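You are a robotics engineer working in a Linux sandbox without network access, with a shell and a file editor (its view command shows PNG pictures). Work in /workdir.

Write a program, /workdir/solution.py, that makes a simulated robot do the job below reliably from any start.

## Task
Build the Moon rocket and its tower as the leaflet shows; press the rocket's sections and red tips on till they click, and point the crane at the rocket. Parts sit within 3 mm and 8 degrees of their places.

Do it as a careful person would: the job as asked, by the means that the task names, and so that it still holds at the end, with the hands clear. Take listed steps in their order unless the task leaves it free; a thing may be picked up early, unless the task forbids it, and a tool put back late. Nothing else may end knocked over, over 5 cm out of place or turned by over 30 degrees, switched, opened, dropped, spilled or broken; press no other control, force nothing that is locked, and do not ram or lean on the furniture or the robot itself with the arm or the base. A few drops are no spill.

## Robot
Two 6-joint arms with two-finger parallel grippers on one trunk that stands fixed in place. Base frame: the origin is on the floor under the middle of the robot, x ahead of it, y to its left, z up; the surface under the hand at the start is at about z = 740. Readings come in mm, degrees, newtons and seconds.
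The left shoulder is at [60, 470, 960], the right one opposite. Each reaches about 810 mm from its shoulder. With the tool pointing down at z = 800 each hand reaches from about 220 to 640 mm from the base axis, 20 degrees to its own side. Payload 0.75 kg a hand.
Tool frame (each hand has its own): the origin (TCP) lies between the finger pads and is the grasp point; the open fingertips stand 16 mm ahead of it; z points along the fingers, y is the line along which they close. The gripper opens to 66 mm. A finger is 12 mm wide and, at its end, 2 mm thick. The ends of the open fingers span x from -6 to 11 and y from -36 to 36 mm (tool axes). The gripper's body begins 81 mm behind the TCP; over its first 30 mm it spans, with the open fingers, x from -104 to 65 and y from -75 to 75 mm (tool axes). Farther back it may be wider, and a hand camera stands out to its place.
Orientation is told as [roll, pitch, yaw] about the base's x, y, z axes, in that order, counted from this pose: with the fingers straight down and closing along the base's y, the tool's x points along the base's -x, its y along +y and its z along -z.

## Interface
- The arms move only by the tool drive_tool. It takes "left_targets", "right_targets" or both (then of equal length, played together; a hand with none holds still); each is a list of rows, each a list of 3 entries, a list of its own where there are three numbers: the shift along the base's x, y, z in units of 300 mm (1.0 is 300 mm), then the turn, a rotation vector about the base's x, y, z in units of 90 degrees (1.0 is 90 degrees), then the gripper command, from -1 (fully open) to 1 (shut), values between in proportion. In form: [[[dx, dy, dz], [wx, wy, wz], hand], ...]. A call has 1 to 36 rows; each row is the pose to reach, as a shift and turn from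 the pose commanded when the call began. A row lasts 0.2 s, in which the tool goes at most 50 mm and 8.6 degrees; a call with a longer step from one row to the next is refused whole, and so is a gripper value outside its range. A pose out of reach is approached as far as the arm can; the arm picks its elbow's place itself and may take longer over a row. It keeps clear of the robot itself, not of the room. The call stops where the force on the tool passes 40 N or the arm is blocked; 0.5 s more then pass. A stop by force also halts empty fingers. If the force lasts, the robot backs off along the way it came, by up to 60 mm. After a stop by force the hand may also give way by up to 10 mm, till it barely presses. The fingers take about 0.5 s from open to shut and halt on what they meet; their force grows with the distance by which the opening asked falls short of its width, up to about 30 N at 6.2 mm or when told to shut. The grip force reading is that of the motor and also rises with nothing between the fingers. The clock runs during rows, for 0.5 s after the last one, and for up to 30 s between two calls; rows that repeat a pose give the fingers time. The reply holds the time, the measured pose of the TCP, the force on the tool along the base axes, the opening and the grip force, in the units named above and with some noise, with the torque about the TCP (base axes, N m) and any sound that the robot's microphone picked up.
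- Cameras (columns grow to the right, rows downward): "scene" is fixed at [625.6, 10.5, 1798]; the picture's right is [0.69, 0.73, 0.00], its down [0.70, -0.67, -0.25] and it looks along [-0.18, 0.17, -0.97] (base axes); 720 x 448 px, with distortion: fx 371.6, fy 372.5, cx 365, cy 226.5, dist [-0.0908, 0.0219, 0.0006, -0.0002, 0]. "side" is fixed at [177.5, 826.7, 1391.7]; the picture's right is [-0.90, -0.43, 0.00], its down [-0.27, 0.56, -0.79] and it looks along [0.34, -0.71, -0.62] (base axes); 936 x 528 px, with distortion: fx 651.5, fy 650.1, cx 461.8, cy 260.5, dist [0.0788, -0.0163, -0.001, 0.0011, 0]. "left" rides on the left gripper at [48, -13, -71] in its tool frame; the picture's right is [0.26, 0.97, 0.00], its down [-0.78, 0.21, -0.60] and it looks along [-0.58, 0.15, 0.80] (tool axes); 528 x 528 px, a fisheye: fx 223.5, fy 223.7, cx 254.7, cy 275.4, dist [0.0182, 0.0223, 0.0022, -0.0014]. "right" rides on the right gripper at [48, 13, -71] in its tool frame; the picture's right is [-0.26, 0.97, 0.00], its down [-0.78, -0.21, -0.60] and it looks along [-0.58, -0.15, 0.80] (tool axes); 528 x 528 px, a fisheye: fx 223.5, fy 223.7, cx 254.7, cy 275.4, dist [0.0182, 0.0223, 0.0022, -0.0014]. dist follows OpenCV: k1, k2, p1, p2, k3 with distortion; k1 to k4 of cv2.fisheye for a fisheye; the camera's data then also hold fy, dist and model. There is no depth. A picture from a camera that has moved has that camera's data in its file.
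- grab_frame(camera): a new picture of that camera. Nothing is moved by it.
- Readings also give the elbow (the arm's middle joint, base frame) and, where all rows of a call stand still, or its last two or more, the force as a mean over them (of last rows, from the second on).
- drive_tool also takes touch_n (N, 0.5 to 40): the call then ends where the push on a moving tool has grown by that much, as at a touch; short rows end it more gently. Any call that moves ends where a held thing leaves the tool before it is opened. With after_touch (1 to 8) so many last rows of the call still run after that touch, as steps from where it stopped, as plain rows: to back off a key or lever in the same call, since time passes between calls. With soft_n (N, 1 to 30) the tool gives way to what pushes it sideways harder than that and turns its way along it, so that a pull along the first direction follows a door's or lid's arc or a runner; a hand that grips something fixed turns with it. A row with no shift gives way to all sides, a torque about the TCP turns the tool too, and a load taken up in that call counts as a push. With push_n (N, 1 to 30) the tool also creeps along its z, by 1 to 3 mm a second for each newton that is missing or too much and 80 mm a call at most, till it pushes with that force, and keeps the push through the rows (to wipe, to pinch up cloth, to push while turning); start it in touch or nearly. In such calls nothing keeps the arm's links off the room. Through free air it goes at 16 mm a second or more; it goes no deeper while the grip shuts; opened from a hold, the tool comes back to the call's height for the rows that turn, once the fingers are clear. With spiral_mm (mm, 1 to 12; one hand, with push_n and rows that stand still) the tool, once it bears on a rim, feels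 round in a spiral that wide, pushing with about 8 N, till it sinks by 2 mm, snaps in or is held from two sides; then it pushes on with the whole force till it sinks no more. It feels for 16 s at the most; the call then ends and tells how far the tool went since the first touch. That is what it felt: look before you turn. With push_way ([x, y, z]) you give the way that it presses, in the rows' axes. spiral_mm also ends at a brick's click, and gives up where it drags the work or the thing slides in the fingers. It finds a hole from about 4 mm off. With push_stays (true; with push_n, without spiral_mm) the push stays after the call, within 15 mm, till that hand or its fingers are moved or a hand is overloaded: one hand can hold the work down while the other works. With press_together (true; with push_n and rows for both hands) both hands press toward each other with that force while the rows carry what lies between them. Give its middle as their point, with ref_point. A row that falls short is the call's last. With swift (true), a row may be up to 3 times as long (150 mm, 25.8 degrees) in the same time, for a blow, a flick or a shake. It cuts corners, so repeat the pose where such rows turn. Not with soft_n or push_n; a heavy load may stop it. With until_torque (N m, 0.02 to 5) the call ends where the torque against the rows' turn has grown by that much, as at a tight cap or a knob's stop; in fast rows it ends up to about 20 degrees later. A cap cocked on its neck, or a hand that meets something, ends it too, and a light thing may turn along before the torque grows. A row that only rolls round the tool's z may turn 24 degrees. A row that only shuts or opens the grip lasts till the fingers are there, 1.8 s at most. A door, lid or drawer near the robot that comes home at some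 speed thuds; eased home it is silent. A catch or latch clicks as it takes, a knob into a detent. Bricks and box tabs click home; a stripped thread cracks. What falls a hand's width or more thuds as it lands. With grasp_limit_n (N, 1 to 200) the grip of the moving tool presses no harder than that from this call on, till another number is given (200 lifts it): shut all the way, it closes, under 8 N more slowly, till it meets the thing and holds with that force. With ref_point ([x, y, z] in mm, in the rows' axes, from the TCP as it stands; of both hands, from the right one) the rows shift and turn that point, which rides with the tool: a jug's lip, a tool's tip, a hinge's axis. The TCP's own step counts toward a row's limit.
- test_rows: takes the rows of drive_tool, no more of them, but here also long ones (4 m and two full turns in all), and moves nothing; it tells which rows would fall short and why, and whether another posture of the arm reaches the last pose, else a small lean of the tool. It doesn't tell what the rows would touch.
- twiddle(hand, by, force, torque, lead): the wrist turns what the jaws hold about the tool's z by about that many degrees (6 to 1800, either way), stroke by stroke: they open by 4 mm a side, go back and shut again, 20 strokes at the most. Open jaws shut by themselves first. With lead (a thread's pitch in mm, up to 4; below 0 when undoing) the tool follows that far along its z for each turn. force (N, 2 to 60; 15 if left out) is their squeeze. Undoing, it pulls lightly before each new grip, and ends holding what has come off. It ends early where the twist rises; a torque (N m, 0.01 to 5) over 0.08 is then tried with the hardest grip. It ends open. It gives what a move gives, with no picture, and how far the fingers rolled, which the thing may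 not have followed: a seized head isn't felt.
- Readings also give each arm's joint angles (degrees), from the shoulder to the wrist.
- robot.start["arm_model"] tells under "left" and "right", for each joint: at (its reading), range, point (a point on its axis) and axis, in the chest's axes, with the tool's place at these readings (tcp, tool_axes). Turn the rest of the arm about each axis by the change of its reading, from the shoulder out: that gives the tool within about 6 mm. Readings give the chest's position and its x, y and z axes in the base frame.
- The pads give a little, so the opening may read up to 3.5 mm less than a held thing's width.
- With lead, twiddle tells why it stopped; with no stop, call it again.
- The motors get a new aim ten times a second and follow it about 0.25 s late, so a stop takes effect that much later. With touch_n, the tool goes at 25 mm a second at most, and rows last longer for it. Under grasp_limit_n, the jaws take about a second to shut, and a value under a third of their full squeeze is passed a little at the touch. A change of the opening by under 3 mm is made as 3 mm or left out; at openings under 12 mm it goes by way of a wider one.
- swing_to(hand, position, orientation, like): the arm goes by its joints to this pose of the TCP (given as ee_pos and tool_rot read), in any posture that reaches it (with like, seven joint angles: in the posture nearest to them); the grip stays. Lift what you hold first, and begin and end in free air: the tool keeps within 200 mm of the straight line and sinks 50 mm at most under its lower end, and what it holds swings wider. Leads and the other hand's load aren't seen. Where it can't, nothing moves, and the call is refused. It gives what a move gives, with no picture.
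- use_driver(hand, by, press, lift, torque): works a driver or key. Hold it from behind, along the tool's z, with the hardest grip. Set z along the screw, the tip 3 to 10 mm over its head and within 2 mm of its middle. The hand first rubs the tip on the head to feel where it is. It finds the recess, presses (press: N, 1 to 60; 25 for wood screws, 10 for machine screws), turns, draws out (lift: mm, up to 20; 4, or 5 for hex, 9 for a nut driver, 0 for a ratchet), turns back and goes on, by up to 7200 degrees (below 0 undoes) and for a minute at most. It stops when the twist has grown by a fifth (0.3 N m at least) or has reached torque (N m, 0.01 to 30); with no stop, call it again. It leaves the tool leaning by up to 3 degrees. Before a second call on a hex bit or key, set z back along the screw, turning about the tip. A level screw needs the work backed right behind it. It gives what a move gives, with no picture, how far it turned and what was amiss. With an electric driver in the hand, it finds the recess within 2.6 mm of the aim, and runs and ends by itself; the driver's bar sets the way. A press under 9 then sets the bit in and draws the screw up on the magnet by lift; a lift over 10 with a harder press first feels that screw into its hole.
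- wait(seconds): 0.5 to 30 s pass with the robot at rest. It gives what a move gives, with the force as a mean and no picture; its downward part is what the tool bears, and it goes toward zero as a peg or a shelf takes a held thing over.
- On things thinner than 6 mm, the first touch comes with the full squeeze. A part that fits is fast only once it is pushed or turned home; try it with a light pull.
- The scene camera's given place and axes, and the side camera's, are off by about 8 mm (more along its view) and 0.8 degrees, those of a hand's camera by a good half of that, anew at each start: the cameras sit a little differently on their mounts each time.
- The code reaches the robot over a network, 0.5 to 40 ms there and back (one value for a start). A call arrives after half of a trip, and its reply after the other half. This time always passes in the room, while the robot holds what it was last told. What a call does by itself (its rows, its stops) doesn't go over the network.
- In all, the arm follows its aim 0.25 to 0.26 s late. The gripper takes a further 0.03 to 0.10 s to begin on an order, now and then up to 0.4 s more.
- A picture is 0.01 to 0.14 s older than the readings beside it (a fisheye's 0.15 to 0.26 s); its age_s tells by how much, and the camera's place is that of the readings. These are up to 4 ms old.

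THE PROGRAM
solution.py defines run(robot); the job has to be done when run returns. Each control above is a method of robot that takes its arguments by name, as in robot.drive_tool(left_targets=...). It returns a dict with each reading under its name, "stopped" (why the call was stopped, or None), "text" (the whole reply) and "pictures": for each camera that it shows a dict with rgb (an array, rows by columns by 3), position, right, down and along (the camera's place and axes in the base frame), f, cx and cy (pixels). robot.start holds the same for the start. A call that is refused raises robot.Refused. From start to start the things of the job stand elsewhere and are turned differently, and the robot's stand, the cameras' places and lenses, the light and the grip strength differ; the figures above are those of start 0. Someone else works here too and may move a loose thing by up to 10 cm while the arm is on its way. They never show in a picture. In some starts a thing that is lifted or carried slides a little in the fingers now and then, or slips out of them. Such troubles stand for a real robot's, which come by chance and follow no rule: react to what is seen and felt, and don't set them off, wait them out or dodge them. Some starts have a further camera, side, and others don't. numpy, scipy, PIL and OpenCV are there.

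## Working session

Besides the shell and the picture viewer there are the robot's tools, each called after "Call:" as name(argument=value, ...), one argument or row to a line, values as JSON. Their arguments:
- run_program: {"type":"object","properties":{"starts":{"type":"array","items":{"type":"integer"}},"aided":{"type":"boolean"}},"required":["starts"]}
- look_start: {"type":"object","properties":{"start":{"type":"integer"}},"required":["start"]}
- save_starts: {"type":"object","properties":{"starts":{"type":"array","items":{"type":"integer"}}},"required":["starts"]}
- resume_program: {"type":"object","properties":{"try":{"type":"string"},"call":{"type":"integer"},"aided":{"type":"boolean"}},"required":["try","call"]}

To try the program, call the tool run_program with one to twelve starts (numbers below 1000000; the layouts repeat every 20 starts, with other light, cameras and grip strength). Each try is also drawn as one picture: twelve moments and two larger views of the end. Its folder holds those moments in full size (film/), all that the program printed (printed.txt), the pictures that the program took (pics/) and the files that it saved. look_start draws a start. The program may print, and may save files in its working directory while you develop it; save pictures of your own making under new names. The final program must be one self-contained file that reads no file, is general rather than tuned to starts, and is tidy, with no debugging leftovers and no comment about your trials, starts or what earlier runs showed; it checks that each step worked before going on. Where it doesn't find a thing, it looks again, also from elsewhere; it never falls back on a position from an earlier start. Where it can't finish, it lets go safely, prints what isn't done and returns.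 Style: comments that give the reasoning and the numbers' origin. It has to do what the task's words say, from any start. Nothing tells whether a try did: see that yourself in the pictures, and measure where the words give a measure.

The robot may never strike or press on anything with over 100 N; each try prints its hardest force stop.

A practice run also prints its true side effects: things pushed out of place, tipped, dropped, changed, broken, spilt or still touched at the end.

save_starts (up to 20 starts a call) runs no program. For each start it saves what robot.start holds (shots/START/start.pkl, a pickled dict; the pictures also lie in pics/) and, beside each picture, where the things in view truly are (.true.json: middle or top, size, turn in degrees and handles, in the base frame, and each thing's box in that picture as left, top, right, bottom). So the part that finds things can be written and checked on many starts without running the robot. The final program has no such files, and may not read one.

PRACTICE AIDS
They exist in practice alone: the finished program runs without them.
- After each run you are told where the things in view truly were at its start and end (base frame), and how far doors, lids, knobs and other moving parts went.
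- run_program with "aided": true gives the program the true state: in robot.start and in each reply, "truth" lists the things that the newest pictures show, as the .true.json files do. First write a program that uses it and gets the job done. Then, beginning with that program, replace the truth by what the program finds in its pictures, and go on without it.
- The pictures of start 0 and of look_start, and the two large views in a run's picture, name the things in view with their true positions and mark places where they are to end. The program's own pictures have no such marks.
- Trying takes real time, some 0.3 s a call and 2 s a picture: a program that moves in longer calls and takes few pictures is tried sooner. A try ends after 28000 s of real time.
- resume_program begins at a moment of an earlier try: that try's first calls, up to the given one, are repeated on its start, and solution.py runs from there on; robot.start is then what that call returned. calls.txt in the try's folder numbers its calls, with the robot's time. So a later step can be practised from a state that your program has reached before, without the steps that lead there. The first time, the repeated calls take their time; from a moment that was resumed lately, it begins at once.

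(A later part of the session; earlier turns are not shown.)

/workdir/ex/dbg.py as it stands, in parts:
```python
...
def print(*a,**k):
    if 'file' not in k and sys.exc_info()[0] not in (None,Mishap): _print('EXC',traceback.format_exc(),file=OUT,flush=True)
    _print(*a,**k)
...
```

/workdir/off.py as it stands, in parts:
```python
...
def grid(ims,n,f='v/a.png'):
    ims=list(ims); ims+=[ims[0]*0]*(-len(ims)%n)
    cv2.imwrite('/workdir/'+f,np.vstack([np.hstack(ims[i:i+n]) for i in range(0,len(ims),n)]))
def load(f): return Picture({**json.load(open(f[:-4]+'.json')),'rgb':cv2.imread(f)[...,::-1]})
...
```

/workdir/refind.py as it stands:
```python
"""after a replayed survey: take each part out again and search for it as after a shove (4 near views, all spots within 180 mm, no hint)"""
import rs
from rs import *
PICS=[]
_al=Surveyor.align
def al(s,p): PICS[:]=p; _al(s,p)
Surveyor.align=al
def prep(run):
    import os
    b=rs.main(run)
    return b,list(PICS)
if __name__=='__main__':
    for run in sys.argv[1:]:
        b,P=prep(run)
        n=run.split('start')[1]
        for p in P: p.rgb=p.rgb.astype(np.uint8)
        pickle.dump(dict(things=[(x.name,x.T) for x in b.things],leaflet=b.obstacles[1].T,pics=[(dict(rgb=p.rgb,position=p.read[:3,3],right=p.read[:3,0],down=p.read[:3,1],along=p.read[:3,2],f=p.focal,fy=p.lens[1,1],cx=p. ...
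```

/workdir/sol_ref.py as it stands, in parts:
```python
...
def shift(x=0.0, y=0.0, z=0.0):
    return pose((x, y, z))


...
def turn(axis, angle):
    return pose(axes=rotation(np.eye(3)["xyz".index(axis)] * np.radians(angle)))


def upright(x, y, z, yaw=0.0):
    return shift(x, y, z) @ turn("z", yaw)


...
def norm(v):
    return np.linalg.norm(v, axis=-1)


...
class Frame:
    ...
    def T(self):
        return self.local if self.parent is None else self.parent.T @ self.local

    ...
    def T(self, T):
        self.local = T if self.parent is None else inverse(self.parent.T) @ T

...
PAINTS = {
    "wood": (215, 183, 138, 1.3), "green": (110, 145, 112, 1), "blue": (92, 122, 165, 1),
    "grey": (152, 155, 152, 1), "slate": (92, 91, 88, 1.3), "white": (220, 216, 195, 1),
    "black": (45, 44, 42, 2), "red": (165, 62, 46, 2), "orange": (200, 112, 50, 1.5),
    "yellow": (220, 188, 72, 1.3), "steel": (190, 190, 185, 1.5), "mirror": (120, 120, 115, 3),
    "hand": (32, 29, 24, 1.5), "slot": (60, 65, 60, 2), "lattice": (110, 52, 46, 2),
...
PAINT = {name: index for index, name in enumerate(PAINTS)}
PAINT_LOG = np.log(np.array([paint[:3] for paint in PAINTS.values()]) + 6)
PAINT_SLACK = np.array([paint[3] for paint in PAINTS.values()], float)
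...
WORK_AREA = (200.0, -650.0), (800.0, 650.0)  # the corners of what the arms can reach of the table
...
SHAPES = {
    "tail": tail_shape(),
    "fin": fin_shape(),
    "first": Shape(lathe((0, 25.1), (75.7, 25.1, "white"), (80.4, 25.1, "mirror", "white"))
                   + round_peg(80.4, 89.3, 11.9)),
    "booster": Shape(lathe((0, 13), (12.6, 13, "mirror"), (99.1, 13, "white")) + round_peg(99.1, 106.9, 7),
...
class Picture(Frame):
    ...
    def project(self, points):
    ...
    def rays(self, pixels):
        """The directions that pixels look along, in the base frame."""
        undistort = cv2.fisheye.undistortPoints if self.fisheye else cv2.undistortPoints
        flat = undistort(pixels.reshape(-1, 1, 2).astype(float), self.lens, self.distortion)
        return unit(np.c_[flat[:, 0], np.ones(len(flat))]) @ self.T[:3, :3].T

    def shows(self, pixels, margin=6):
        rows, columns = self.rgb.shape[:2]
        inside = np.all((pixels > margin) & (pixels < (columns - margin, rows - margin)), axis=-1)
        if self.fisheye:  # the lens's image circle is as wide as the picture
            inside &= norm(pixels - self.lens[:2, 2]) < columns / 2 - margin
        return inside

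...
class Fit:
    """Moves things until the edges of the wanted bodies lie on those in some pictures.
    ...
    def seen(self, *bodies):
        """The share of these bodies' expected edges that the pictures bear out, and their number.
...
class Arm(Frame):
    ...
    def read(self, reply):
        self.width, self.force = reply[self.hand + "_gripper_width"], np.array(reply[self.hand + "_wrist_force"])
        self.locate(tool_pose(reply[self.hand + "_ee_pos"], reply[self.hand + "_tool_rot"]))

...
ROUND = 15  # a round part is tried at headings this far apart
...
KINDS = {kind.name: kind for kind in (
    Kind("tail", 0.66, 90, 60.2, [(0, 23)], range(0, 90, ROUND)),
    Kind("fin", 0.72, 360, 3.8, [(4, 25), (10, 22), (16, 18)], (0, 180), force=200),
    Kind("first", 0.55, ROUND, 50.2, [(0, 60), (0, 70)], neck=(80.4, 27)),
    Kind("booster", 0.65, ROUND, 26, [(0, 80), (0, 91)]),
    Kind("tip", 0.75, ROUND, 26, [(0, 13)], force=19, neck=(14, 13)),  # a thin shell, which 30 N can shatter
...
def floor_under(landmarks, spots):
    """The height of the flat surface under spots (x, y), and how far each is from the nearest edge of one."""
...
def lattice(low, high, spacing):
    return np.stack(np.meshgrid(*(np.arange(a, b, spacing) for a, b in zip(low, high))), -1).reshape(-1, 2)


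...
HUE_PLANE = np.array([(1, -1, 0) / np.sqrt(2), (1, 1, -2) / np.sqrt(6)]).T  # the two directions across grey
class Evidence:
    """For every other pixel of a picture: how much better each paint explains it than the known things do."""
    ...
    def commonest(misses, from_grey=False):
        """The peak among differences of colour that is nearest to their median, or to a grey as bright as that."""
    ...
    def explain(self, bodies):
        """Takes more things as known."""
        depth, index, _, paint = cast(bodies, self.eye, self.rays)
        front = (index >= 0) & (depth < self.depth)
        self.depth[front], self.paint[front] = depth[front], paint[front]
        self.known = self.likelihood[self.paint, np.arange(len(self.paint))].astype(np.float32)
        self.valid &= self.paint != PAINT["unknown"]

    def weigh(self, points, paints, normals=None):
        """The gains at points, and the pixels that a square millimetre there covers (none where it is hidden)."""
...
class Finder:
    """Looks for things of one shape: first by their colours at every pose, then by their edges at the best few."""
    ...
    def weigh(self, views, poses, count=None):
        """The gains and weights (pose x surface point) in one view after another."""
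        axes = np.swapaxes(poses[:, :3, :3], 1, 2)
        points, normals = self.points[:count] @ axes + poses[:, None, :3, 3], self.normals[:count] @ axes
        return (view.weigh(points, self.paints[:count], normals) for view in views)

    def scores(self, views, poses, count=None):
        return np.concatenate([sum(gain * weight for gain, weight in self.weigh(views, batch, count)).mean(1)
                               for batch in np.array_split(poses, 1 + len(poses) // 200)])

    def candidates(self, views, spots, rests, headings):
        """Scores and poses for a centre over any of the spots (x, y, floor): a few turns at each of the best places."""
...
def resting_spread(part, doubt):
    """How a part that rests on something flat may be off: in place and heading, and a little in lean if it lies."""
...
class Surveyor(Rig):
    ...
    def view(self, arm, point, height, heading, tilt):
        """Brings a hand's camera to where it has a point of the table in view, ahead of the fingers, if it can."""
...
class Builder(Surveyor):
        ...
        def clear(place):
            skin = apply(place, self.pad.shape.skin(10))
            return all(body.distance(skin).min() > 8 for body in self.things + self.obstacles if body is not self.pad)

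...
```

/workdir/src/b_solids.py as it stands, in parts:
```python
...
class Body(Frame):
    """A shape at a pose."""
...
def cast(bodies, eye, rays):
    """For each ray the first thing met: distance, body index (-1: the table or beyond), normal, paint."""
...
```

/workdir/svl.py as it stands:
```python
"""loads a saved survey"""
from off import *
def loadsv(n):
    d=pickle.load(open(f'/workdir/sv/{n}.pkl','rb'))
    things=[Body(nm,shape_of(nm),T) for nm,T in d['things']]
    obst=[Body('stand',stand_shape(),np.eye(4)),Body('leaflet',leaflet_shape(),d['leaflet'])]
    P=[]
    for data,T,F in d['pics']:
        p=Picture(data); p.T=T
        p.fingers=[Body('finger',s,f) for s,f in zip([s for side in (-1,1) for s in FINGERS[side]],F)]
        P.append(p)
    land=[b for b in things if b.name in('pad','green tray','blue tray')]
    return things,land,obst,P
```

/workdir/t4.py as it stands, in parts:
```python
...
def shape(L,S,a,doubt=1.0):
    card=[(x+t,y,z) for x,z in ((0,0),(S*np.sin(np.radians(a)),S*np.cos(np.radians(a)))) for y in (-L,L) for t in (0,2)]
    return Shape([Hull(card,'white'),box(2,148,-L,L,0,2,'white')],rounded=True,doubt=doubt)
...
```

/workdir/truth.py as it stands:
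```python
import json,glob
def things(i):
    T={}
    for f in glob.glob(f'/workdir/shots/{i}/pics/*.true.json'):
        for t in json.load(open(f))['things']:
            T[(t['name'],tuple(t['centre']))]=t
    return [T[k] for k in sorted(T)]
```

```bash
cd /workdir && export OMP_NUM_THREADS=1 && cat > tints.py <<'E'
"""estimated tint against what white parts, wood and trays show"""
from svl import *
import os
rows=[]
_c=Evidence.commonest; got=[]
def c(m,from_grey=False):
    t=_c(m,from_grey)
    if from_grey: got.append(t)
    return t
Evidence.commonest=staticmethod(c)
for f in sorted(os.listdir('sv')):
    n=f[:-4]; things,land,obst,P=loadsv(n)
    for k,p in enumerate(P):
        if k not in (3,4,len(P)-3,len(P)-2): continue
        got.clear(); v=Evidence(p,land,obst+[b for b in things if b not in land]); t=got[0]
        col=cv2.resize(p.rgb,None,fx=.5,fy=.5,interpolation=cv2.INTER_AREA).reshape(-1,3); logs=np.log(col+6)
        ok=v.valid&(v.depth<330); r={'n':n,'k':k,'t':t}
        for nm in ('wood','green','blue','white','grey'):
            m=cv2.erode(((v.paint==PAINT[nm])&ok).reshape(264,264).astype(np.uint8),np.ones((3,3))).ravel()>0
            if m.sum()>30: r[nm]=np.median(logs[m]-PAINT_LOG[PAINT[nm]],0)
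            m&=col.max(1)<230
            if m.sum()>30: r[nm+'_d']=np.median(logs[m]-PAINT_LOG[PAINT[nm]],0); r[nm+'_n']=m.sum()
        rows.append(r)
pickle.dump(rows,open('tints.pkl','wb'))
h=lambda x:'%5.2f %5.2f %5.2f'%(*(x@HUE_PLANE),x.mean()) if x is not None else ' '*17
for r in rows: print('%6s %2d'%(r['n'],r['k']),'est',h(r['t']),'| wh',h(r.get('white')),'| wood<230',h(r.get('wood_d')),'%5d'%r.get('wood_n',0),'| tray',h(r.get('blue',r.get('green'))),'| grey',h(r.get('grey')))
E
python tints.py; cat sv_a.txt sv_b.txt
```

```text
  1009  3 est -0.01 -0.08  0.21 | wh -0.01 -0.04 -0.08 | wood<230 -0.03 -0.16 -0.55  2623 | tray -0.02 -0.09  0.13 | grey                  
  1009  4 est -0.02 -0.08  0.10 | wh -0.00 -0.06 -0.03 | wood<230 -0.04 -0.08 -0.14  1624 | tray -0.04 -0.08 -0.09 | grey                  
  1009  9 est  0.00 -0.00 -0.02 | wh -0.02 -0.09  0.17 | wood<230 -0.00 -0.02 -0.04  5063 | tray  0.02  0.03  0.19 | grey -0.02 -0.01  0.35
  1009 10 est -0.01 -0.03 -0.09 | wh -0.03 -0.09 -0.20 | wood<230 -0.01 -0.04 -0.15  7384 | tray  0.04  0.05  0.12 | grey                  
 12314  3 est -0.03 -0.07  0.10 | wh -0.02 -0.04 -0.16 | wood<230  0.00 -0.06 -0.45  1736 | tray -0.02 -0.09  0.05 | grey -0.01 -0.04  0.29
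 12314  4 est -0.02 -0.08  0.19 | wh -0.02 -0.03 -0.07 | wood<230 -0.00 -0.02 -0.47  1235 | tray -0.04 -0.08 -0.00 | grey -0.02 -0.03  0.38
 12314  9 est  0.04  0.03 -0.05 | wh  0.01 -0.07  0.14 | wood<230  0.04  0.02 -0.07  4908 | tray  0.08  0.08  0.19 | grey  0.03 -0.00  0.20
 12314 10 est  0.03  0.00 -0.01 | wh  0.01 -0.06 -0.20 | wood<230  0.03  0.01 -0.07  5455 | tray  0.09  0.10  0.24 | grey                  
130018  3 est  0.04  0.01  0.23 | wh  0.03  0.05 -0.13 | wood<230  0.01 -0.04 -0.64  2549 | tray  0.05  0.01  0.09 | grey                  
130018  4 est  0.04  0.00  0.25 | wh  0.03  0.04 -0.14 | wood<230  0.02  0.03 -0.38  1326 | tray  0.04  0.01  0.08 | grey                  
130018  9 est  0.11  0.14  0.26 | wh  0.01 -0.05  0.14 | wood<230  0.05  0.06 -0.19  1547 | tray  0.11  0.14  0.28 | grey  0.04  0.06  0.32
130018 10 est  0.12  0.16  0.32 | wh  0.03  0.01 -0.12 | wood<230  0.04  0.04 -0.22  3292 | tray  0.12  0.17  0.34 | grey                  
 20015  3 est  0.07  0.09  0.21 | wh -0.01 -0.07  0.18 | wood<230  0.04  0.04 -0.05  1995 | tray  0.07  0.10  0.24 | grey                  
 20015  4 est  0.09  0.11  0.24 | wh  0.01 -0.03  0.13 | wood<230  0.03  0.02 -0.13  3514 | tray  0.09  0.12  0.25 | grey                  
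 20015  9 est  0.02 -0.04  0.13 | wh  0.02  0.01 -0.10 | wood<230  0.05 -0.04 -0.52  2639 | tray  0.00 -0.03 -0.09 | grey                  
 20015 10 est  0.02 -0.04  0.23 | wh  0.02 -0.01  0.02 | wood<230  0.03  0.02 -0.22  1602 | tray  0.02 -0.04  0.14 | grey                  
  2310  3 est  0.03  0.03  0.16 | wh  0.02  0.07 -0.06 | wood<230  0.04  0.03 -0.46  2098 | tray  0.03  0.03  0.07 | grey  0.03  0.08  0.34
  2310  4 est  0.03  0.04  0.04 | wh  0.02  0.04  0.03 | wood<230  0.03  0.08 -0.29  1151 | tray  0.01  0.04 -0.17 | grey  0.03  0.07  0.30
  2310  9 est  0.04  0.10 -0.04 | wh -0.01 -0.06  0.14 | wood<230  0.04  0.10 -0.06  2917 | tray  0.07  0.14  0.19 | grey  0.03  0.06  0.21
  2310 10 est  0.10  0.16  0.28 | wh  0.01 -0.00 -0.08 | wood<230  0.03  0.07 -0.18  3214 | tray  0.09  0.16  0.29 | grey                  
 33316  3 est  0.02 -0.05  0.18 | wh  0.03 -0.01 -0.04 | wood<230  0.01 -0.03 -0.70  2506 | tray  0.02 -0.06  0.11 | grey                  
 33316  4 est  0.02 -0.05  0.11 | wh  0.03 -0.02 -0.02 | wood<230  0.02 -0.04 -0.38  1809 | tray  0.01 -0.05 -0.02 | grey  0.02 -0.01  0.33
 33316  9 est  0.05  0.05  0.29 | wh -0.01 -0.09  0.18 | wood<230  0.00 -0.02  0.00  1152 | tray  0.05  0.06  0.40 | grey  0.01 -0.01  0.49
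 33316 10 est  0.06  0.07  0.35 | wh -0.01 -0.08  0.16 | wood<230 -0.01 -0.04 -0.05  2640 | tray  0.06  0.07  0.40 | grey -0.01 -0.03  0.41
  4511  3 est -0.02 -0.07  0.12 | wh -0.01 -0.02 -0.05 | wood<230  0.00 -0.00 -0.45  2293 | tray -0.03 -0.07  0.08 | grey                  
  4511  4 est -0.04 -0.06  0.07 | wh -0.02 -0.07 -0.01 | wood<230 -0.03 -0.05 -0.02  2917 | tray -0.04 -0.07 -0.16 | grey -0.02 -0.03  0.26
  4511  9 est  0.01  0.04  0.05 | wh -0.01 -0.09  0.19 | wood<230 -0.00  0.02 -0.03  2606 | tray  0.04  0.08  0.29 | grey -0.01 -0.00  0.38
  4511 10 est -0.01  0.00 -0.02 | wh -0.01 -0.05 -0.04 | wood<230 -0.01 -0.00 -0.10  6125 | tray  0.05  0.10  0.17 | grey                  
 45617  3 est  0.04  0.05 -0.20 | wh  0.01 -0.04  0.02 | wood<230  0.03  0.04 -0.23  5910 | tray  0.06  0.07 -0.04 | grey  0.02  0.01 -0.04
 45617  4 est  0.04  0.04 -0.13 | wh  0.01 -0.02 -0.12 | wood<230  0.03  0.04 -0.21  6087 | tray  0.08  0.10  0.07 | grey  0.02  0.01  0.06
 45617  9 est -0.03 -0.06 -0.02 | wh -0.03 -0.06 -0.28 | wood<230 -0.05 -0.07  0.05  6473 | tray -0.05 -0.08 -0.28 | grey                  
 45617 10 est -0.04 -0.07  0.03 | wh -0.02 -0.05 -0.24 | wood<230 -0.04 -0.06  0.04  6770 | tray -0.04 -0.08 -0.29 | grey                  
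 61207  3 est  0.06  0.13  0.26 | wh -0.01 -0.09  0.19 | wood<230  0.03  0.07 -0.18  1485 | tray  0.06  0.13  0.29 | grey  0.02  0.07  0.45
 61207  4 est  0.08  0.16  0.27 | wh  0.00 -0.04  0.13 | wood<230  0.03  0.08 -0.19  3781 | tray  0.08  0.16  0.29 | grey                  
 61207  9 est  0.03  0.03  0.09 | wh  0.03  0.06 -0.12 | wood<230  0.06 -0.02 -0.68  2094 | tray  0.01  0.03 -0.14 | grey                  
 61207 10 est  0.03  0.03  0.13 | wh  0.01  0.00  0.08 | wood<230  0.05  0.09 -0.49  1698 | tray  0.02  0.04 -0.16 | grey  0.02  0.06  0.33
  7712  3 est -0.00 -0.04  0.04 | wh  0.01  0.02 -0.22 | wood<230  0.01  0.02 -0.43  1796 | tray -0.01 -0.04  0.03 | grey                  
  7712  4 est -0.01 -0.02  0.06 | wh -0.00  0.02 -0.22 | wood<230 -0.02 -0.03 -0.38  1849 | tray -0.02 -0.03 -0.15 | grey                  
  7712  7 est  0.01  0.02  0.15 | wh -0.02 -0.05  0.13 | wood<230 -0.00 -0.03  0.04   749 | tray  0.02  0.03 -0.02 | grey -0.01  0.00  0.34
  7712  8 est  0.01  0.03 -0.00 | wh -0.01 -0.07  0.17 | wood<230 -0.00  0.01 -0.05  3154 | tray  0.06  0.10  0.26 | grey                  
  9913  3 est  0.00 -0.02  0.17 | wh  0.00  0.01 -0.11 | wood<230  0.02 -0.06 -0.55  2355 | tray -0.00 -0.02  0.08 | grey                  
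  9913  4 est  0.01 -0.02  0.14 | wh -0.00 -0.04  0.06 | wood<230  0.02  0.04 -0.41  1333 | tray -0.01 -0.02 -0.05 | grey -0.00  0.01  0.34
  9913  9 est  0.04  0.08 -0.02 | wh -0.01 -0.07  0.17 | wood<230  0.03  0.07 -0.05  4669 | tray  0.06  0.11  0.16 | grey  0.02  0.04  0.30
  9913 10 est  0.03  0.05 -0.04 | wh  0.01 -0.01 -0.09 | wood<230  0.02  0.03 -0.13  6135 | tray  0.08  0.13  0.16 | grey  0.02  0.03  0.20
```

```bash
cd /workdir && export OMP_NUM_THREADS=1 && cat > cb.py <<'E'
"""colour benchmark: true pose's score against the best false place, each part taken out in turn. cb.py variant.py [starts]"""
from svl import *
import os,truth
HARD=['capsule','escape','second','third','first','booster','ring','tail','crane','tip']
F={n:Finder(n,KINDS[n].shape,range(0,KINDS[n].period,ROUND),KINDS[n].period) for n in HARD}
def spots(land,mid,rad=180):
    g=lattice(*WORK_AREA,4); g=g[norm(g-mid[:2])<rad]; return np.c_[g,floor_under(land,g)[0]]
def bench(n,names=HARD):
    things,land,obst,P=loadsv(n); out={}
    for tray in land[:]:
        if tray.name=='pad': continue
        near=[p for p in P if norm(p.T[:2,3]-tray.T[:2,3])<200][-4:]
        parts=[b for b in things if b not in land and norm(b.T[:2,3]-tray.T[:2,3])<190]
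        V=[Evidence(p,land,obst) for p in near]; base=[(v.depth.copy(),v.paint.copy(),v.valid.copy()) for v in V]
        casts=[{b:cast([b],v.eye,v.rays) for b in parts} for v in V]
        sp=spots(land,tray.T[:3,3])
        for nm in names:
            b=next((b for b in parts if b.name==nm),None)
            if b is None: continue
            for v,(d,pa,va),C in zip(V,base,casts):
                v.depth,v.paint,v.valid=d.copy(),pa.copy(),va.copy()
                for o,(dd,i,_,pp) in C.items():
                    if o is not b: fr=(i>=0)&(dd<v.depth); v.depth[fr],v.paint[fr]=dd[fr],pp[fr]
                v.explain([])
            f=F[nm]; f.random=np.random.default_rng(0)
            found=f.candidates(V,sp,[shift(*-f.centre[:2])],f.headings)
            good=[s for s,T in found if norm((T-b.T)[:2,3])<0.25*f.shape.radius+2]; bad=[s for s,T in found if norm((T-b.T)[:2,3])>0.8*f.shape.radius]
            true=f.scores(V,b.T[None])[0]; ideal=sum(w for g,w in f.weigh(V,b.T[None])).mean()
            out[nm]=(true/ideal,max(good or [-9*ideal])/ideal,max(bad or [0])/ideal)
    return out
if __name__=='__main__':
    if sys.argv[1]!='-': exec(open(sys.argv[1]).read())
    N=sys.argv[2:] or sorted(f[:-4] for f in os.listdir('sv'))
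    R={n:bench(n) for n in N}; pickle.dump(R,open('cb_%s.pkl'%os.path.basename(sys.argv[1])[:-3],'wb'))
    for nm in HARD:
        X=[(n,*r[nm]) for n,r in R.items() if nm in r]; A=np.array([x[1:] for x in X]); m=A[:,1]-A[:,2]
        print('%8s n%d true mean %.2f min %.2f | false mean %.2f max %.2f | margin mean %.2f, <0: %d'%(nm,len(A),A[:,0].mean(),A[:,0].min(),A[:,2].mean(),A[:,2].max(),np.maximum(m,-1).mean(),(m<0).sum()),*['%s:%.2f'%(X[k][0],max(m[k],-1)) for k in np.argsort(m)[:4]])
E
python - <<'E'
from svl import *
import truth
# complete the survey that missed two parts
d=pickle.load(open('sv/130018.pkl','rb')); things,land,obst,P=loadsv(130018)
for nm,xy in (('second',(532+3.6,-153-.7)),('capsule',(348+3.6,-227-.7))):
    b=Body(nm,SHAPES[nm],upright(*xy,744,0)); f=Fit(P[-4:],things+[b],[b],{b:resting_spread(b,3)},reach=(9,4,3),guesses=300); print(nm,b.T[:3,3],f.seen(b)); d['things'].append((nm,b.T))
pickle.dump(d,open('sv/130018.pkl','wb'))
E
sed -n '/^def cast/,/^def /p' src/b_solids.py; time python cb.py - 130018 61207 7712; cat sv_a.txt sv_b.txt
```

```text
second [ 532.73 -155.13  744.  ] (np.float64(0.7947377591914967), np.float64(286.95000000000005))
capsule [ 348.59 -227.51  744.  ] (np.float64(0.904137648504711), np.float64(244.10000000000008))
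def cast(bodies, eye, rays):
    """For each ray the first thing met: distance, body index (-1: the table or beyond), normal, paint."""
    table = np.where(rays[:, 2] < -1e-3, (TABLE_Z - eye[2]) / np.minimum(rays[:, 2], -1e-3), 1e4)
    depth, index = table + 2, np.full(len(rays), -1)
    normal = np.tile((0.0, 0.0, 1.0), (len(rays), 1))
    paint = np.where(table < 450, PAINT["wood"], PAINT["unknown"])
    for i, body in enumerate(bodies):
        T = body.T
        local_eye, axes, middle = apply(inverse(T), eye), T[:3, :3], apply(T, body.shape.middle) - eye
        near = np.flatnonzero(middle @ middle - np.maximum(rays @ middle, 0) ** 2 < body.shape.radius ** 2)
        local_rays = rays[near] @ axes
        for solid in body.shape.solids if len(near) else ():
            d, n, p = solid.hit(local_eye, local_rays)
            first = d < depth[near]
            at = near[first]
            depth[at], index[at], normal[at], paint[at] = d[first], i, n[first] @ axes.T, p[first]
    return depth, index, normal, paint


 capsule n3 true mean 0.05 min -0.20 | false mean 0.57 max 0.67 | margin mean -0.54, <0: 3 130018:-1.00 61207:-0.51 7712:-0.12
  escape n2 true mean 0.47 min 0.43 | false mean -0.05 max -0.02 | margin mean 0.55, <0: 0 61207:0.49 130018:0.61
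  second n3 true mean 0.14 min -0.37 | false mean 0.26 max 0.56 | margin mean -0.38, <0: 2 61207:-1.00 130018:-1.00 7712:0.87
   third n3 true mean 0.01 min -0.39 | false mean 0.31 max 0.52 | margin mean -0.48, <0: 2 61207:-1.00 130018:-1.00 7712:0.56
   first n3 true mean 0.58 min 0.42 | false mean 0.01 max 0.08 | margin mean 0.61, <0: 0 130018:0.36 61207:0.65 7712:0.80
 booster n3 true mean 0.27 min 0.16 | false mean 0.18 max 0.26 | margin mean -0.23, <0: 1 7712:-1.00 130018:0.10 61207:0.21
    ring n3 true mean 0.54 min 0.33 | false mean 0.05 max 0.07 | margin mean 0.50, <0: 0 130018:0.28 61207:0.45 7712:0.78
    tail n3 true mean 0.64 min 0.60 | false mean 0.15 max 0.24 | margin mean 0.51, <0: 0 7712:0.42 61207:0.49 130018:0.62
   crane n3 true mean 0.42 min 0.26 | false mean 0.09 max 0.16 | margin mean 0.35, <0: 0 130018:0.23 61207:0.32 7712:0.50
     tip n3 true mean 0.84 min 0.83 | false mean 0.02 max 0.04 | margin mean 0.87, <0: 0 61207:0.84 7712:0.88 130018:0.89
035_start73 p 0.84/0.92 g 0.67/0.74 b 0.52/0.59 off [-1.6 -4. ] cpu 60 
    fir65 sec80 tai89 tow88 tow83 boo82 rin94 thi86 cra94 tip97 fin94 fin94 fin91 fin91 cap88 esc81 boo81 tip92L  
041_start93 p 0.75/0.87 g 0.61/0.65 b 0.56/0.57 off [-5.8 -5.4] cpu 74 
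    fir63 sec65 tai80 tow74 tow81 rin89 thi83 cra83 tip96 fin85 fin81 fin90 fin88 cap84 esc73 boo69 tip91L MISSING [('booster', np.float64(0.39)), ('booster', np.float64(0.41))] [(np.float64(0.64), 'booster')]
real	0m20.460s
user	0m13.555s
sys	0m0.632s
```

```bash
cd /workdir && export OMP_NUM_THREADS=1 && mkdir -p var && cat > var/base.py <<'E'
class Evidence(Evidence):
    CLIP=(225,30); TABLE=True; NU=None; MIRROR=None; NOISE=0.04; FLOOR=-1
    def __init__(self, picture, grounds, others, former=()):
        self.picture, self.eye = picture, picture.T[:3, 3]
        colour = cv2.resize(picture.rgb, None, fx=0.5, fy=0.5, interpolation=cv2.INTER_AREA)
        self.size = colour.shape[:2]
        pixels = lattice((0.5, 0.5), picture.rgb.shape[1::-1], 2)
        self.rays = picture.rays(pixels)
        self.depth, index, _, self.paint = cast(grounds, self.eye, self.rays)
        self.paint[index < 0] = PAINT["wood"]
        hand = (cast(picture.fingers, self.eye, self.rays)[1] >= 0).reshape(self.size).astype(np.uint8)
        self.valid = picture.shows(pixels) & (cv2.dilate(hand, np.ones((9, 9))).ravel() == 0)
        colour, spots = colour.reshape(-1, 3), (self.eye + self.depth[:, None] * self.rays)[:, :2]
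        near = self.valid & np.all((spots > WORK_AREA[0]) & (spots < WORK_AREA[1]), axis=1)
        near &= cast(former, self.eye, self.rays)[1] < 0
        logs, level = np.log(colour + 6), colour.mean(1)
        self.clipped=np.clip((colour-self.CLIP[0])/self.CLIP[1],0,1)
        misses = logs - PAINT_LOG[self.paint]
        table = near & (index < 0)
        tint = self.commonest(self.unclip(misses)[table if table.sum()>500 and self.TABLE else near], from_grey=True)
        self.tint=tint
        self.likelihood = np.array([np.maximum(self.judge(logs - tint, level, paint), self.FLOOR).astype(np.float16)
                                    for paint in range(len(PAINTS))])
        for paint in np.flatnonzero(np.bincount(self.paint[near]) > 500):
            own = self.judge(logs - self.commonest(misses[near & (self.paint == paint)]), level, paint)
            self.likelihood[paint] = np.maximum(self.likelihood[paint], own)
        self.finish()
        self.explain(others)
    def finish(self): pass
    def unclip(self,miss): return miss+self.clipped*(miss.max(1,keepdims=True)-miss)
    def judge(self, logs, level, paint):
        slack, miss = PAINT_SLACK[paint], self.unclip(logs - PAINT_LOG[paint])
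        own = 0.2 * np.sqrt(slack) * PAINT_LOG[paint] @ HUE_PLANE
        tint = 0.12 * slack * (PAINT_LOG @ HUE_PLANE)[self.paint]
        x, y = (miss @ HUE_PLANE - tint * (slack > 1.3)).T
        noise, brighter = (self.NOISE + 2 / (level + 6)) ** 2, miss.mean(1)
        a, b, c = (own[i] * own[j] + tint[:, i] * tint[:, j] + noise * (i == j) for i, j in ((0, 0), (0, 1), (1, 1)))
        d2=(c * x * x - 2 * b * x * y + a * y * y) / (a * c - b * b) + (brighter / np.where(brighter > 0, 0.25 * slack, 0.6)) ** 2
        if self.NU: d2=(self.NU+3)*np.log1p(d2/self.NU)
        return -0.5 * (d2 + np.log(a * c - b * b))
E
cat > var/v1.py <<'E'
exec(open('var/base.py').read())
E
time python cb.py var/v1.py 130018 61207 7712
```

```text
 capsule n3 true mean 0.23 min 0.12 | false mean 0.39 max 0.49 | margin mean -0.13, <0: 3 130018:-0.34 7712:-0.03 61207:-0.01
  escape n2 true mean 0.32 min 0.29 | false mean -0.00 max 0.00 | margin mean 0.34, <0: 0 61207:0.30 130018:0.38
  second n3 true mean 0.63 min 0.58 | false mean 0.00 max 0.10 | margin mean 0.65, <0: 0 130018:0.48 61207:0.63 7712:0.84
   third n3 true mean 0.50 min 0.43 | false mean 0.36 max 0.53 | margin mean 0.22, <0: 1 61207:-0.02 130018:0.12 7712:0.54
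   first n3 true mean 0.47 min 0.38 | false mean -0.01 max 0.04 | margin mean 0.51, <0: 0 130018:0.36 61207:0.52 7712:0.64
 booster n3 true mean 0.19 min 0.05 | false mean 0.09 max 0.12 | margin mean 0.18, <0: 0 130018:0.05 61207:0.06 7712:0.42
    ring n3 true mean 0.80 min 0.70 | false mean -0.00 max 0.06 | margin mean 0.80, <0: 0 61207:0.79 130018:0.81 7712:0.81
    tail n3 true mean 0.57 min 0.49 | false mean 0.08 max 0.13 | margin mean 0.50, <0: 0 61207:0.47 130018:0.47 7712:0.56
   crane n3 true mean 0.65 min 0.53 | false mean 0.14 max 0.22 | margin mean 0.53, <0: 0 130018:0.49 61207:0.55 7712:0.55
     tip n3 true mean 0.83 min 0.82 | false mean 0.02 max 0.05 | margin mean 0.87, <0: 0 61207:0.83 130018:0.88 7712:0.88
real	0m23.102s
user	0m15.861s
sys	0m0.737s
```

```bash
cd /workdir && export OMP_NUM_THREADS=1 && cat > gm.py <<'E'
"""gain maps: gm.py variant start view.. -- paints"""
from svl import *
if sys.argv[1]!='-': exec(open(sys.argv[1]).read())
ims=[]; paints=sys.argv[3].split(','); drop=sys.argv[4].split(',')
for item in sys.argv[2].split(','):
    n,k=item.split(':'); things,land,obst,P=loadsv(n); p=P[int(k)]
    v=Evidence(p,land,obst+[b for b in things if b not in land and b.name not in drop])
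    ims.append(cv2.resize(p.rgb[...,::-1].astype(np.uint8),(396,396)))
    for nm in paints:
        g=(np.clip(v.likelihood[PAINT[nm]]-v.known,-3,3)/3*v.valid).reshape(v.size)
        ims.append(cv2.resize((np.dstack([np.maximum(-g,0)*.6,np.maximum(g,0),np.maximum(g,0)])*255).astype(np.uint8),(396,396),interpolation=cv2.INTER_NEAREST))
grid(ims,1+len(paints))
E
python gm.py var/v1.py 130018:2,130018:11,61207:3 white,mirror,steel booster,capsule,third,second
```

```text
(no output)
```

View /workdir/v/a.png

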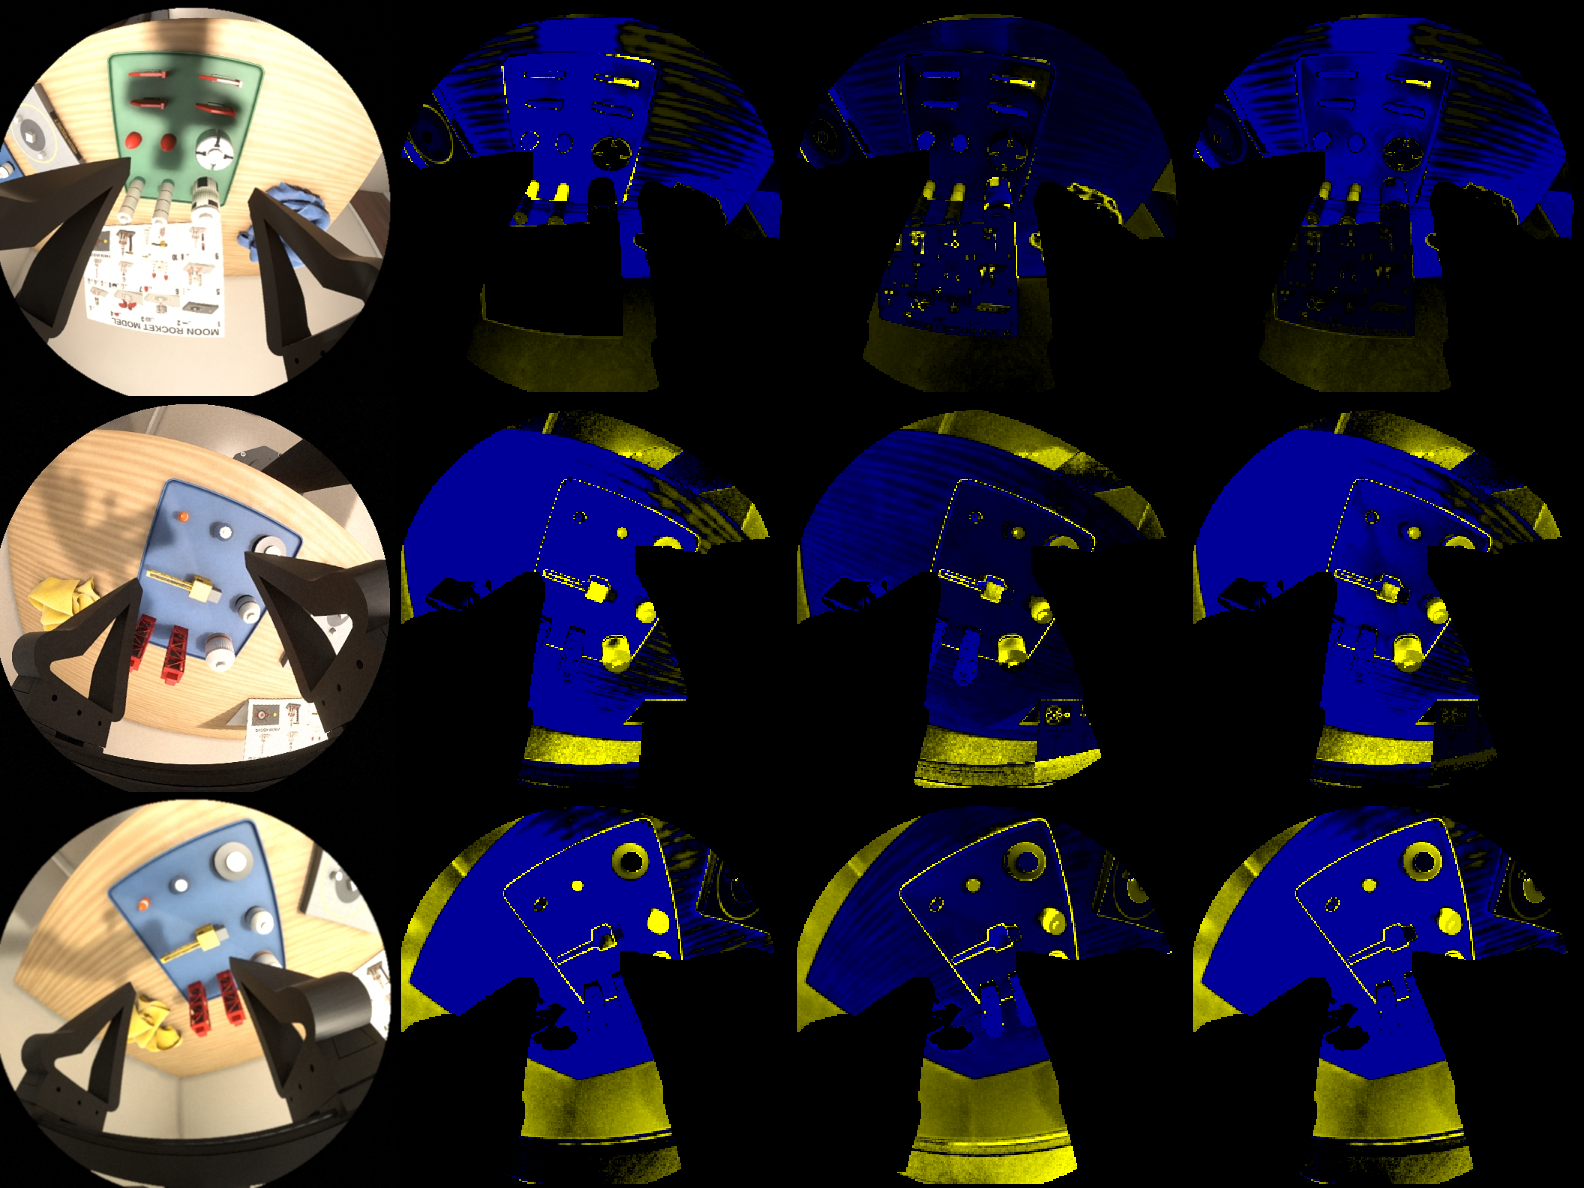

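```bash
cd /workdir && sleep 420; cat sv_a.txt sv_b.txt | cut -c1-260; grep -E "FIND (tip|booster)" runs/041_start93/log.txt | head; grep -E "FIND (tip|booster)" runs/035_start73/log.txt | head
```

```text
035_start73 p 0.84/0.92 g 0.67/0.74 b 0.52/0.59 off [-1.6 -4. ] cpu 60 
    fir65 sec80 tai89 tow88 tow83 boo82 rin94 thi86 cra94 tip97 fin94 fin94 fin91 fin91 cap88 esc81 boo81 tip92L  
035_start74 p 0.87/0.94 g 0.48/0.65 b 0.49/0.57 off [ 4.7 -4.9] cpu 67 
    fir62 sec74 tai80 tow88 tow85 boo72 boo83 rin93 thi84 cra95 tip97 fin88 fin94 fin89 fin91 cap91 esc77 tip93L  
035_start75 p 0.79/0.91 g 0.53/0.56 b 0.36/0.43 off [-2.2 -0.1] cpu 66 
    fir67 sec72 tai75 tow82 tow82 boo89 boo79 rin94 thi83 cra87 tip97 fin92 fin92 fin86 fin89 cap79 esc81 tip92L  
036_start76 p 0.74/0.89 g 0.55/0.63 b 0.39/0.54 off [ 2.8 -1.2] cpu 91 
    fir66 tai76 tow74 tow80 boo90 rin89 cra90 tip97 fin92 fin90 fin93 fin89 esc79 sec77 boo75 thi79 tip91L cap84  
036_start77 p 0.77/0.89 g 0.77/0.82 b 0.36/0.42 off [0.6 1.7] cpu 61 
    fir71 sec80 tai84 tow85 tow89 boo90 boo88 rin94 thi88 cra93 tip97 fin92 fin90 fin94 fin88 cap87 esc79 tip88L  
036_start78 p 0.77/0.92 g 0.56/0.59 b 0.39/0.42 off [-0.4  1.1] cpu 60 
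    fir65 sec72 tai84 tow87 tow87 boo90 rin93 thi83 cra93 tip97 tip97 fin91 fin92 fin85 fin91 cap89 esc79 boo79  
036_start79 p 0.90/0.95 g 0.47/0.52 b 0.60/0.73 off [ 5.7 -0.2] cpu 62 
    fir59 sec78 tai83 tow90 tow88 boo85 boo78 rin88 thi84 cra96 tip97 fin93 fin93 fin84 fin90 cap89 esc80 tip96L  
037_start80 p 0.86/0.92 g 0.57/0.60 b 0.55/0.61 off [ 4.5 -1.1] cpu 59 
    fir75 sec74 tai75 tow89 tow86 boo85 boo80 rin91 thi85 cra94 tip97 tip97 fin91 fin90 fin87 fin91 cap90 esc80  
041_start93 p 0.75/0.87 g 0.61/0.65 b 0.56/0.57 off [-5.8 -5.4] cpu 74 
    fir63 sec65 tai80 tow74 tow81 rin89 thi83 cra83 tip96 fin85 fin81 fin90 fin88 cap84 esc73 boo69 tip91L MISSING [('booster', np.float64(0.39)), ('booster', np.float64(0.41))] [(np.float64(0.64), 'booster')]
041_start94 p 0.81/0.94 g 0.43/0.53 b 0.37/0.43 off [ 4.9 -4.2] cpu 62 
    fir84 sec64 tai85 tow80 tow78 boo85 boo89 rin88 thi82 cra86 tip97 fin92 fin94 fin91 fin91 cap87 esc77 tip93L  
041_start95 p 0.70/0.91 g 0.44/0.58 b 0.39/0.41 off [-7.5  1.3] cpu 57 
    fir61 sec79 tai87 tow82 tow90 boo86 boo79 rin93 thi88 cra94 tip97 fin94 fin90 fin94 fin90 cap86 esc86 tip94L  
041_start96 p 0.82/0.92 g 0.61/0.64 b 0.48/0.57 off [ 3.9 -1.5] cpu 87 
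    sec66 tow81 tow78 rin93 thi80 cra89 tip88 fin90 fin89 fin91 fin90 cap82 esc75 fir65 tai81 boo82 boo74 tip94L  
041_start97 p 0.81/0.92 g 0.51/0.55 b 0.67/0.70 off [ 2.8 -1.7] cpu 62 
    fir68 sec78 tai79 tow82 tow81 boo84 boo92 rin92 thi88 cra92 tip97 fin93 fin91 fin90 fin94 cap87 esc81 tip94L  
041_start98 p 0.79/0.91 g 0.37/0.40 b 0.46/0.53 off [-0.7  0.1] cpu 83 
    sec66 tow82 tow79 rin93 thi81 cra91 tip83 tip97 fin92 fin91 fin86 fin92 esc76 fir68 tai80 boo89 boo80 cap80  
047_start99 p 0.84/0.92 g 0.65/0.70 b 0.43/0.48 off [ 8.1 -0.8] cpu 65 
    fir64 sec71 tai85 tow84 tow76 boo84 boo83 rin87 thi81 cra90 tip97 fin92 fin93 fin88 fin93 cap85 esc73 tip96L  
047_start100 p 0.78/0.91 g 0.60/0.63 b 0.39/0.45 off [ 3.4 -1.7] cpu 58 
    fir73 sec77 tai79 tow91 tow86 boo87 boo79 rin91 thi86 cra94 tip97 tip97 fin92 fin91 fin89 fin91 cap90 esc80  
           FIND booster 0.37 [ 428. -229.  763.] yaw 134 lean 97 views 12 cpu 5.0
           FIND booster 0.35 [ 427. -229.  767.] yaw 96 lean 99 views 12 cpu 4.9
           FIND tip 0.96 [434. 254. 744.] yaw -7 lean 0 views 12 cpu 0.6
           FIND tip 0.91 [419. 328. 759.] yaw 47 lean 101 views 12 cpu 3.9
           FIND booster 0.69 [530. 313. 744.] yaw 1 lean 0 views 12 cpu 3.9
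           FIND booster 0.66 [530. 253. 744.] yaw -2 lean 0 views 12 cpu 3.6
           FIND tip 0.90 [419. 328. 758.] yaw 46 lean 101 views 12 cpu 3.3
           FIND booster 0.27 [ 427. -213.  759.] yaw -142 lean 88 views 12 cpu 4.2
           FIND booster 0.49 [ 423. -230.  767.] yaw 132 lean 100 views 12 cpu 4.0
           FIND tip 0.96 [438. 255. 744.] yaw 3 lean 0 views 12 cpu 0.5
           FIND tip 0.87 [422. 331. 759.] yaw 46 lean 103 views 12 cpu 2.8
           FIND booster 0.81 [533. 254. 744.] yaw 3 lean 0 views 12 cpu 0.5
           FIND booster 0.82 [534. 314. 744.] yaw -1 lean 0 views 12 cpu 0.6
           FIND tip 0.90 [422. 331. 759.] yaw 47 lean 103 views 12 cpu 3.2
```

```bash
cd /workdir && export OMP_NUM_THREADS=1 && cat > var/v2.py <<'E'
exec(open('var/base.py').read())
def weigh(self, points, paints, normals=None):
    sight = self.eye - points
    distance = norm(sight)
    cell = np.clip(self.picture.project(points) / 2, 0, np.array(self.size[::-1]) - 1).astype(int)
    at = cell[..., 1] * self.size[1] + cell[..., 0]
    facing = 1 if normals is None else np.maximum((sight * normals).sum(-1), 0) / distance
    visible = (distance < self.depth[at] + 12) & self.valid[at]
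    gain = np.clip(self.likelihood[paints, at] - self.known[at], -3, 3) / 3
    if normals is not None:
        down = (paints == PAINT["mirror"]) & (2 * facing * normals[..., 2] < sight[..., 2] / distance)
        gain = np.where(down, self.mirrored(gain,at), gain)
    return gain, facing * (self.picture.focal / distance) ** 2 * visible
Evidence.weigh=weigh
Evidence.mirrored=lambda s,g,at:0
E
cat > var/v3.py <<'E'
exec(open('var/v2.py').read())
Evidence.mirrored=lambda s,g,at:-0.5*np.maximum(g,0)
E
cat > var/v4.py <<'E'
exec(open('var/v2.py').read())
Evidence.NU=4
E
sleep 400; cat sv_a.txt sv_b.txt | grep -c cpu; ls sv | wc -l; pgrep -f refind.py
```

```text
32
43
15719
15721
```

```bash
cd /workdir && export OMP_NUM_THREADS=1 && sleep 200; pgrep -f refind.py; tail -n 22 sv_a.txt | cut -c1-250; tail -n 20 sv_b.txt | cut -c1-250; ls sv | wc -l
```

```text
037_start80 p 0.86/0.92 g 0.57/0.60 b 0.55/0.61 off [ 4.5 -1.1] cpu 59 
    fir75 sec74 tai75 tow89 tow86 boo85 boo80 rin91 thi85 cra94 tip97 tip97 fin91 fin90 fin87 fin91 cap90 esc80  
037_start81 p 0.84/0.95 g 0.57/0.70 b 0.47/0.69 off [3.  0.8] cpu 65 
    fir62 sec79 tai76 tow89 tow87 boo79 boo78 rin94 thi85 cra87 tip97 fin94 fin91 fin92 fin87 cap91 esc80 tip95L  
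037_start82 p 0.88/0.96 g 0.48/0.57 b 0.48/0.60 off [ 2.7 -0.9] cpu 92 
    fir70 sec74 tai83 boo87 boo83 thi75 tip97 fin95 fin90 fin91 fin88 esc64 tow83 tow79 rin90 cra86 tip94L cap85  
037_start85 p 0.92/0.95 g 0.64/0.75 b 0.52/0.62 off [-5.7  2.9] cpu 53 
    fir71 sec78 tai82 tow88 tow89 boo91 boo81 rin95 thi86 cra96 tip97 tip97 fin95 fin90 fin91 fin92 cap83 esc84  
037_start87 p 0.73/0.82 g 0.51/0.59 b 0.44/0.51 off [ 0.1 -1.1] cpu 81 
    fir66 tai79 tow85 tow89 boo90 rin95 thi79 cra92 tip97 fin91 fin88 fin89 fin94 esc79 sec63 boo77 tip95L cap87  
038_start83 p 0.85/0.92 g 0.57/0.67 b 0.49/0.54 off [-3.7 -1.8] cpu 56 
    fir74 sec82 tai74 tow89 tow84 boo83 boo81 rin95 thi86 cra91 tip97 fin93 fin89 fin88 fin94 cap86 esc76 tip88L  
038_start86 p 0.74/0.95 g 0.40/0.49 b 0.55/0.64 off [-8.1  0.5] cpu 49 
    fir63 sec73 tai83 tow87 tow81 boo87 boo82 rin88 thi81 cra93 tip97 tip97 fin94 fin88 fin91 fin91 cap85 esc78  
038_start89 p 0.81/0.94 g 0.49/0.58 b 0.00/0.00 off [ 5.9 -1.2] cpu 52 
    fir66 tai84 tow77 tow78 boo84 boo85 rin92 thi80 cra89 tip97 fin93 fin91 fin93 fin92 esc75 sec75 tip91L cap87  
038_start90 p 0.83/0.94 g 0.49/0.54 b 0.40/0.47 off [-6.3 -2.9] cpu 69 
    fir69 sec66 tai84 tow80 tow78 boo85 boo81 rin75 thi82 cra87 tip97 fin95 fin90 fin90 fin92 cap87 esc72 tip95L  
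038_start91 p 0.77/0.89 g 0.44/0.56 b 0.50/0.58 off [ 1.2 -1.8] cpu 57 
    fir76 sec69 tai84 tow85 tow89 boo85 boo83 rin90 thi84 cra94 tip97 fin93 fin90 fin89 fin86 cap84 esc74 tip94L  
038_start92 p 0.83/0.94 g 0.76/0.85 b 0.56/0.59 off [5.9 1.2] cpu 61 
    fir70 sec73 tai82 tow91 tow88 boo92 boo94 rin94 thi80 cra94 tip97 fin93 fin93 fin86 fin93 cap89 esc80 tip94L  
047_start101 p 0.80/0.92 g 0.53/0.60 b 0.42/0.57 off [ 4.2 -2. ] cpu 68 
    fir69 sec80 tai81 tow89 tow86 rin85 thi84 cra89 tip97 fin93 fin92 fin90 fin86 cap89 esc76 boo80 boo73 tip95L  
047_start102 p 0.88/0.96 g 0.56/0.60 b 0.38/0.41 off [ 2.4 -1.3] cpu 70 
    fir66 sec75 tai78 tow77 tow86 boo84 boo76 rin93 thi86 cra90 tip96 fin93 fin89 fin92 fin90 cap90 esc77 tip94L  
047_start105 p 0.86/0.91 g 0.72/0.78 b 0.71/0.74 off [-1.6  2.4] cpu 57 
    fir80 sec70 tai83 tow89 tow91 boo91 boo93 rin93 thi85 cra92 tip97 tip96 fin91 fin90 fin90 fin86 cap88 esc78  
047_start106 p 0.73/0.93 g 0.47/0.59 b 0.57/0.66 off [-6.3  0.8] cpu 49 
    fir68 sec81 tai86 tow89 tow86 boo86 boo82 rin92 thi86 cra92 tip97 tip97 fin93 fin95 fin91 fin90 cap91 esc77  
051_start140019 p 0.88/0.94 g 0.54/0.60 b 0.52/0.59 off [ 7.7 -2.3] cpu 59 
    fir70 sec77 tai84 tow87 tow88 boo82 boo75 rin92 thi86 cra95 tip97 fin92 fin91 fin85 fin94 cap90 esc84 tip96L  
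051_start77704 p 0.89/0.95 g 0.63/0.75 b 0.48/0.50 off [-8.7  1.1] cpu 53 
    fir78 sec71 tai84 tow80 tow84 boo79 boo86 rin89 thi84 cra85 tip96 fin93 fin87 fin93 fin91 cap82 esc74 tip95L  
039_start107 p 0.74/0.87 g 0.50/0.62 b 0.47/0.62 off [-3.5  2.8] cpu 68 
    fir58 sec78 tai74 tow83 tow79 boo91 boo71 rin91 thi89 cra92 tip97 fin89 fin87 fin92 fin83 cap86 esc75 tip88L  
039_start108 p 0.82/0.90 g 0.45/0.66 b 0.50/0.70 off [ 3.2 -3.3] cpu 68 
    fir57 sec78 tai81 tow87 tow84 boo78 rin92 thi83 cra94 tip97 fin90 fin92 fin81 fin91 cap87 esc83 boo74 tip91L  
039_start103 p 0.86/0.94 g 0.55/0.65 b 0.41/0.47 off [-0.6 -4.9] cpu 62 
    fir77 sec74 tai73 tow84 tow86 boo78 boo85 rin92 thi84 cra87 tip97 fin91 fin90 fin91 fin94 cap89 esc82 tip88L  
039_start104 p 0.00/0.00 g 0.00/0.00 b 0.00/0.00 off 0 cpu 5 
    MISSING [] 
47
```

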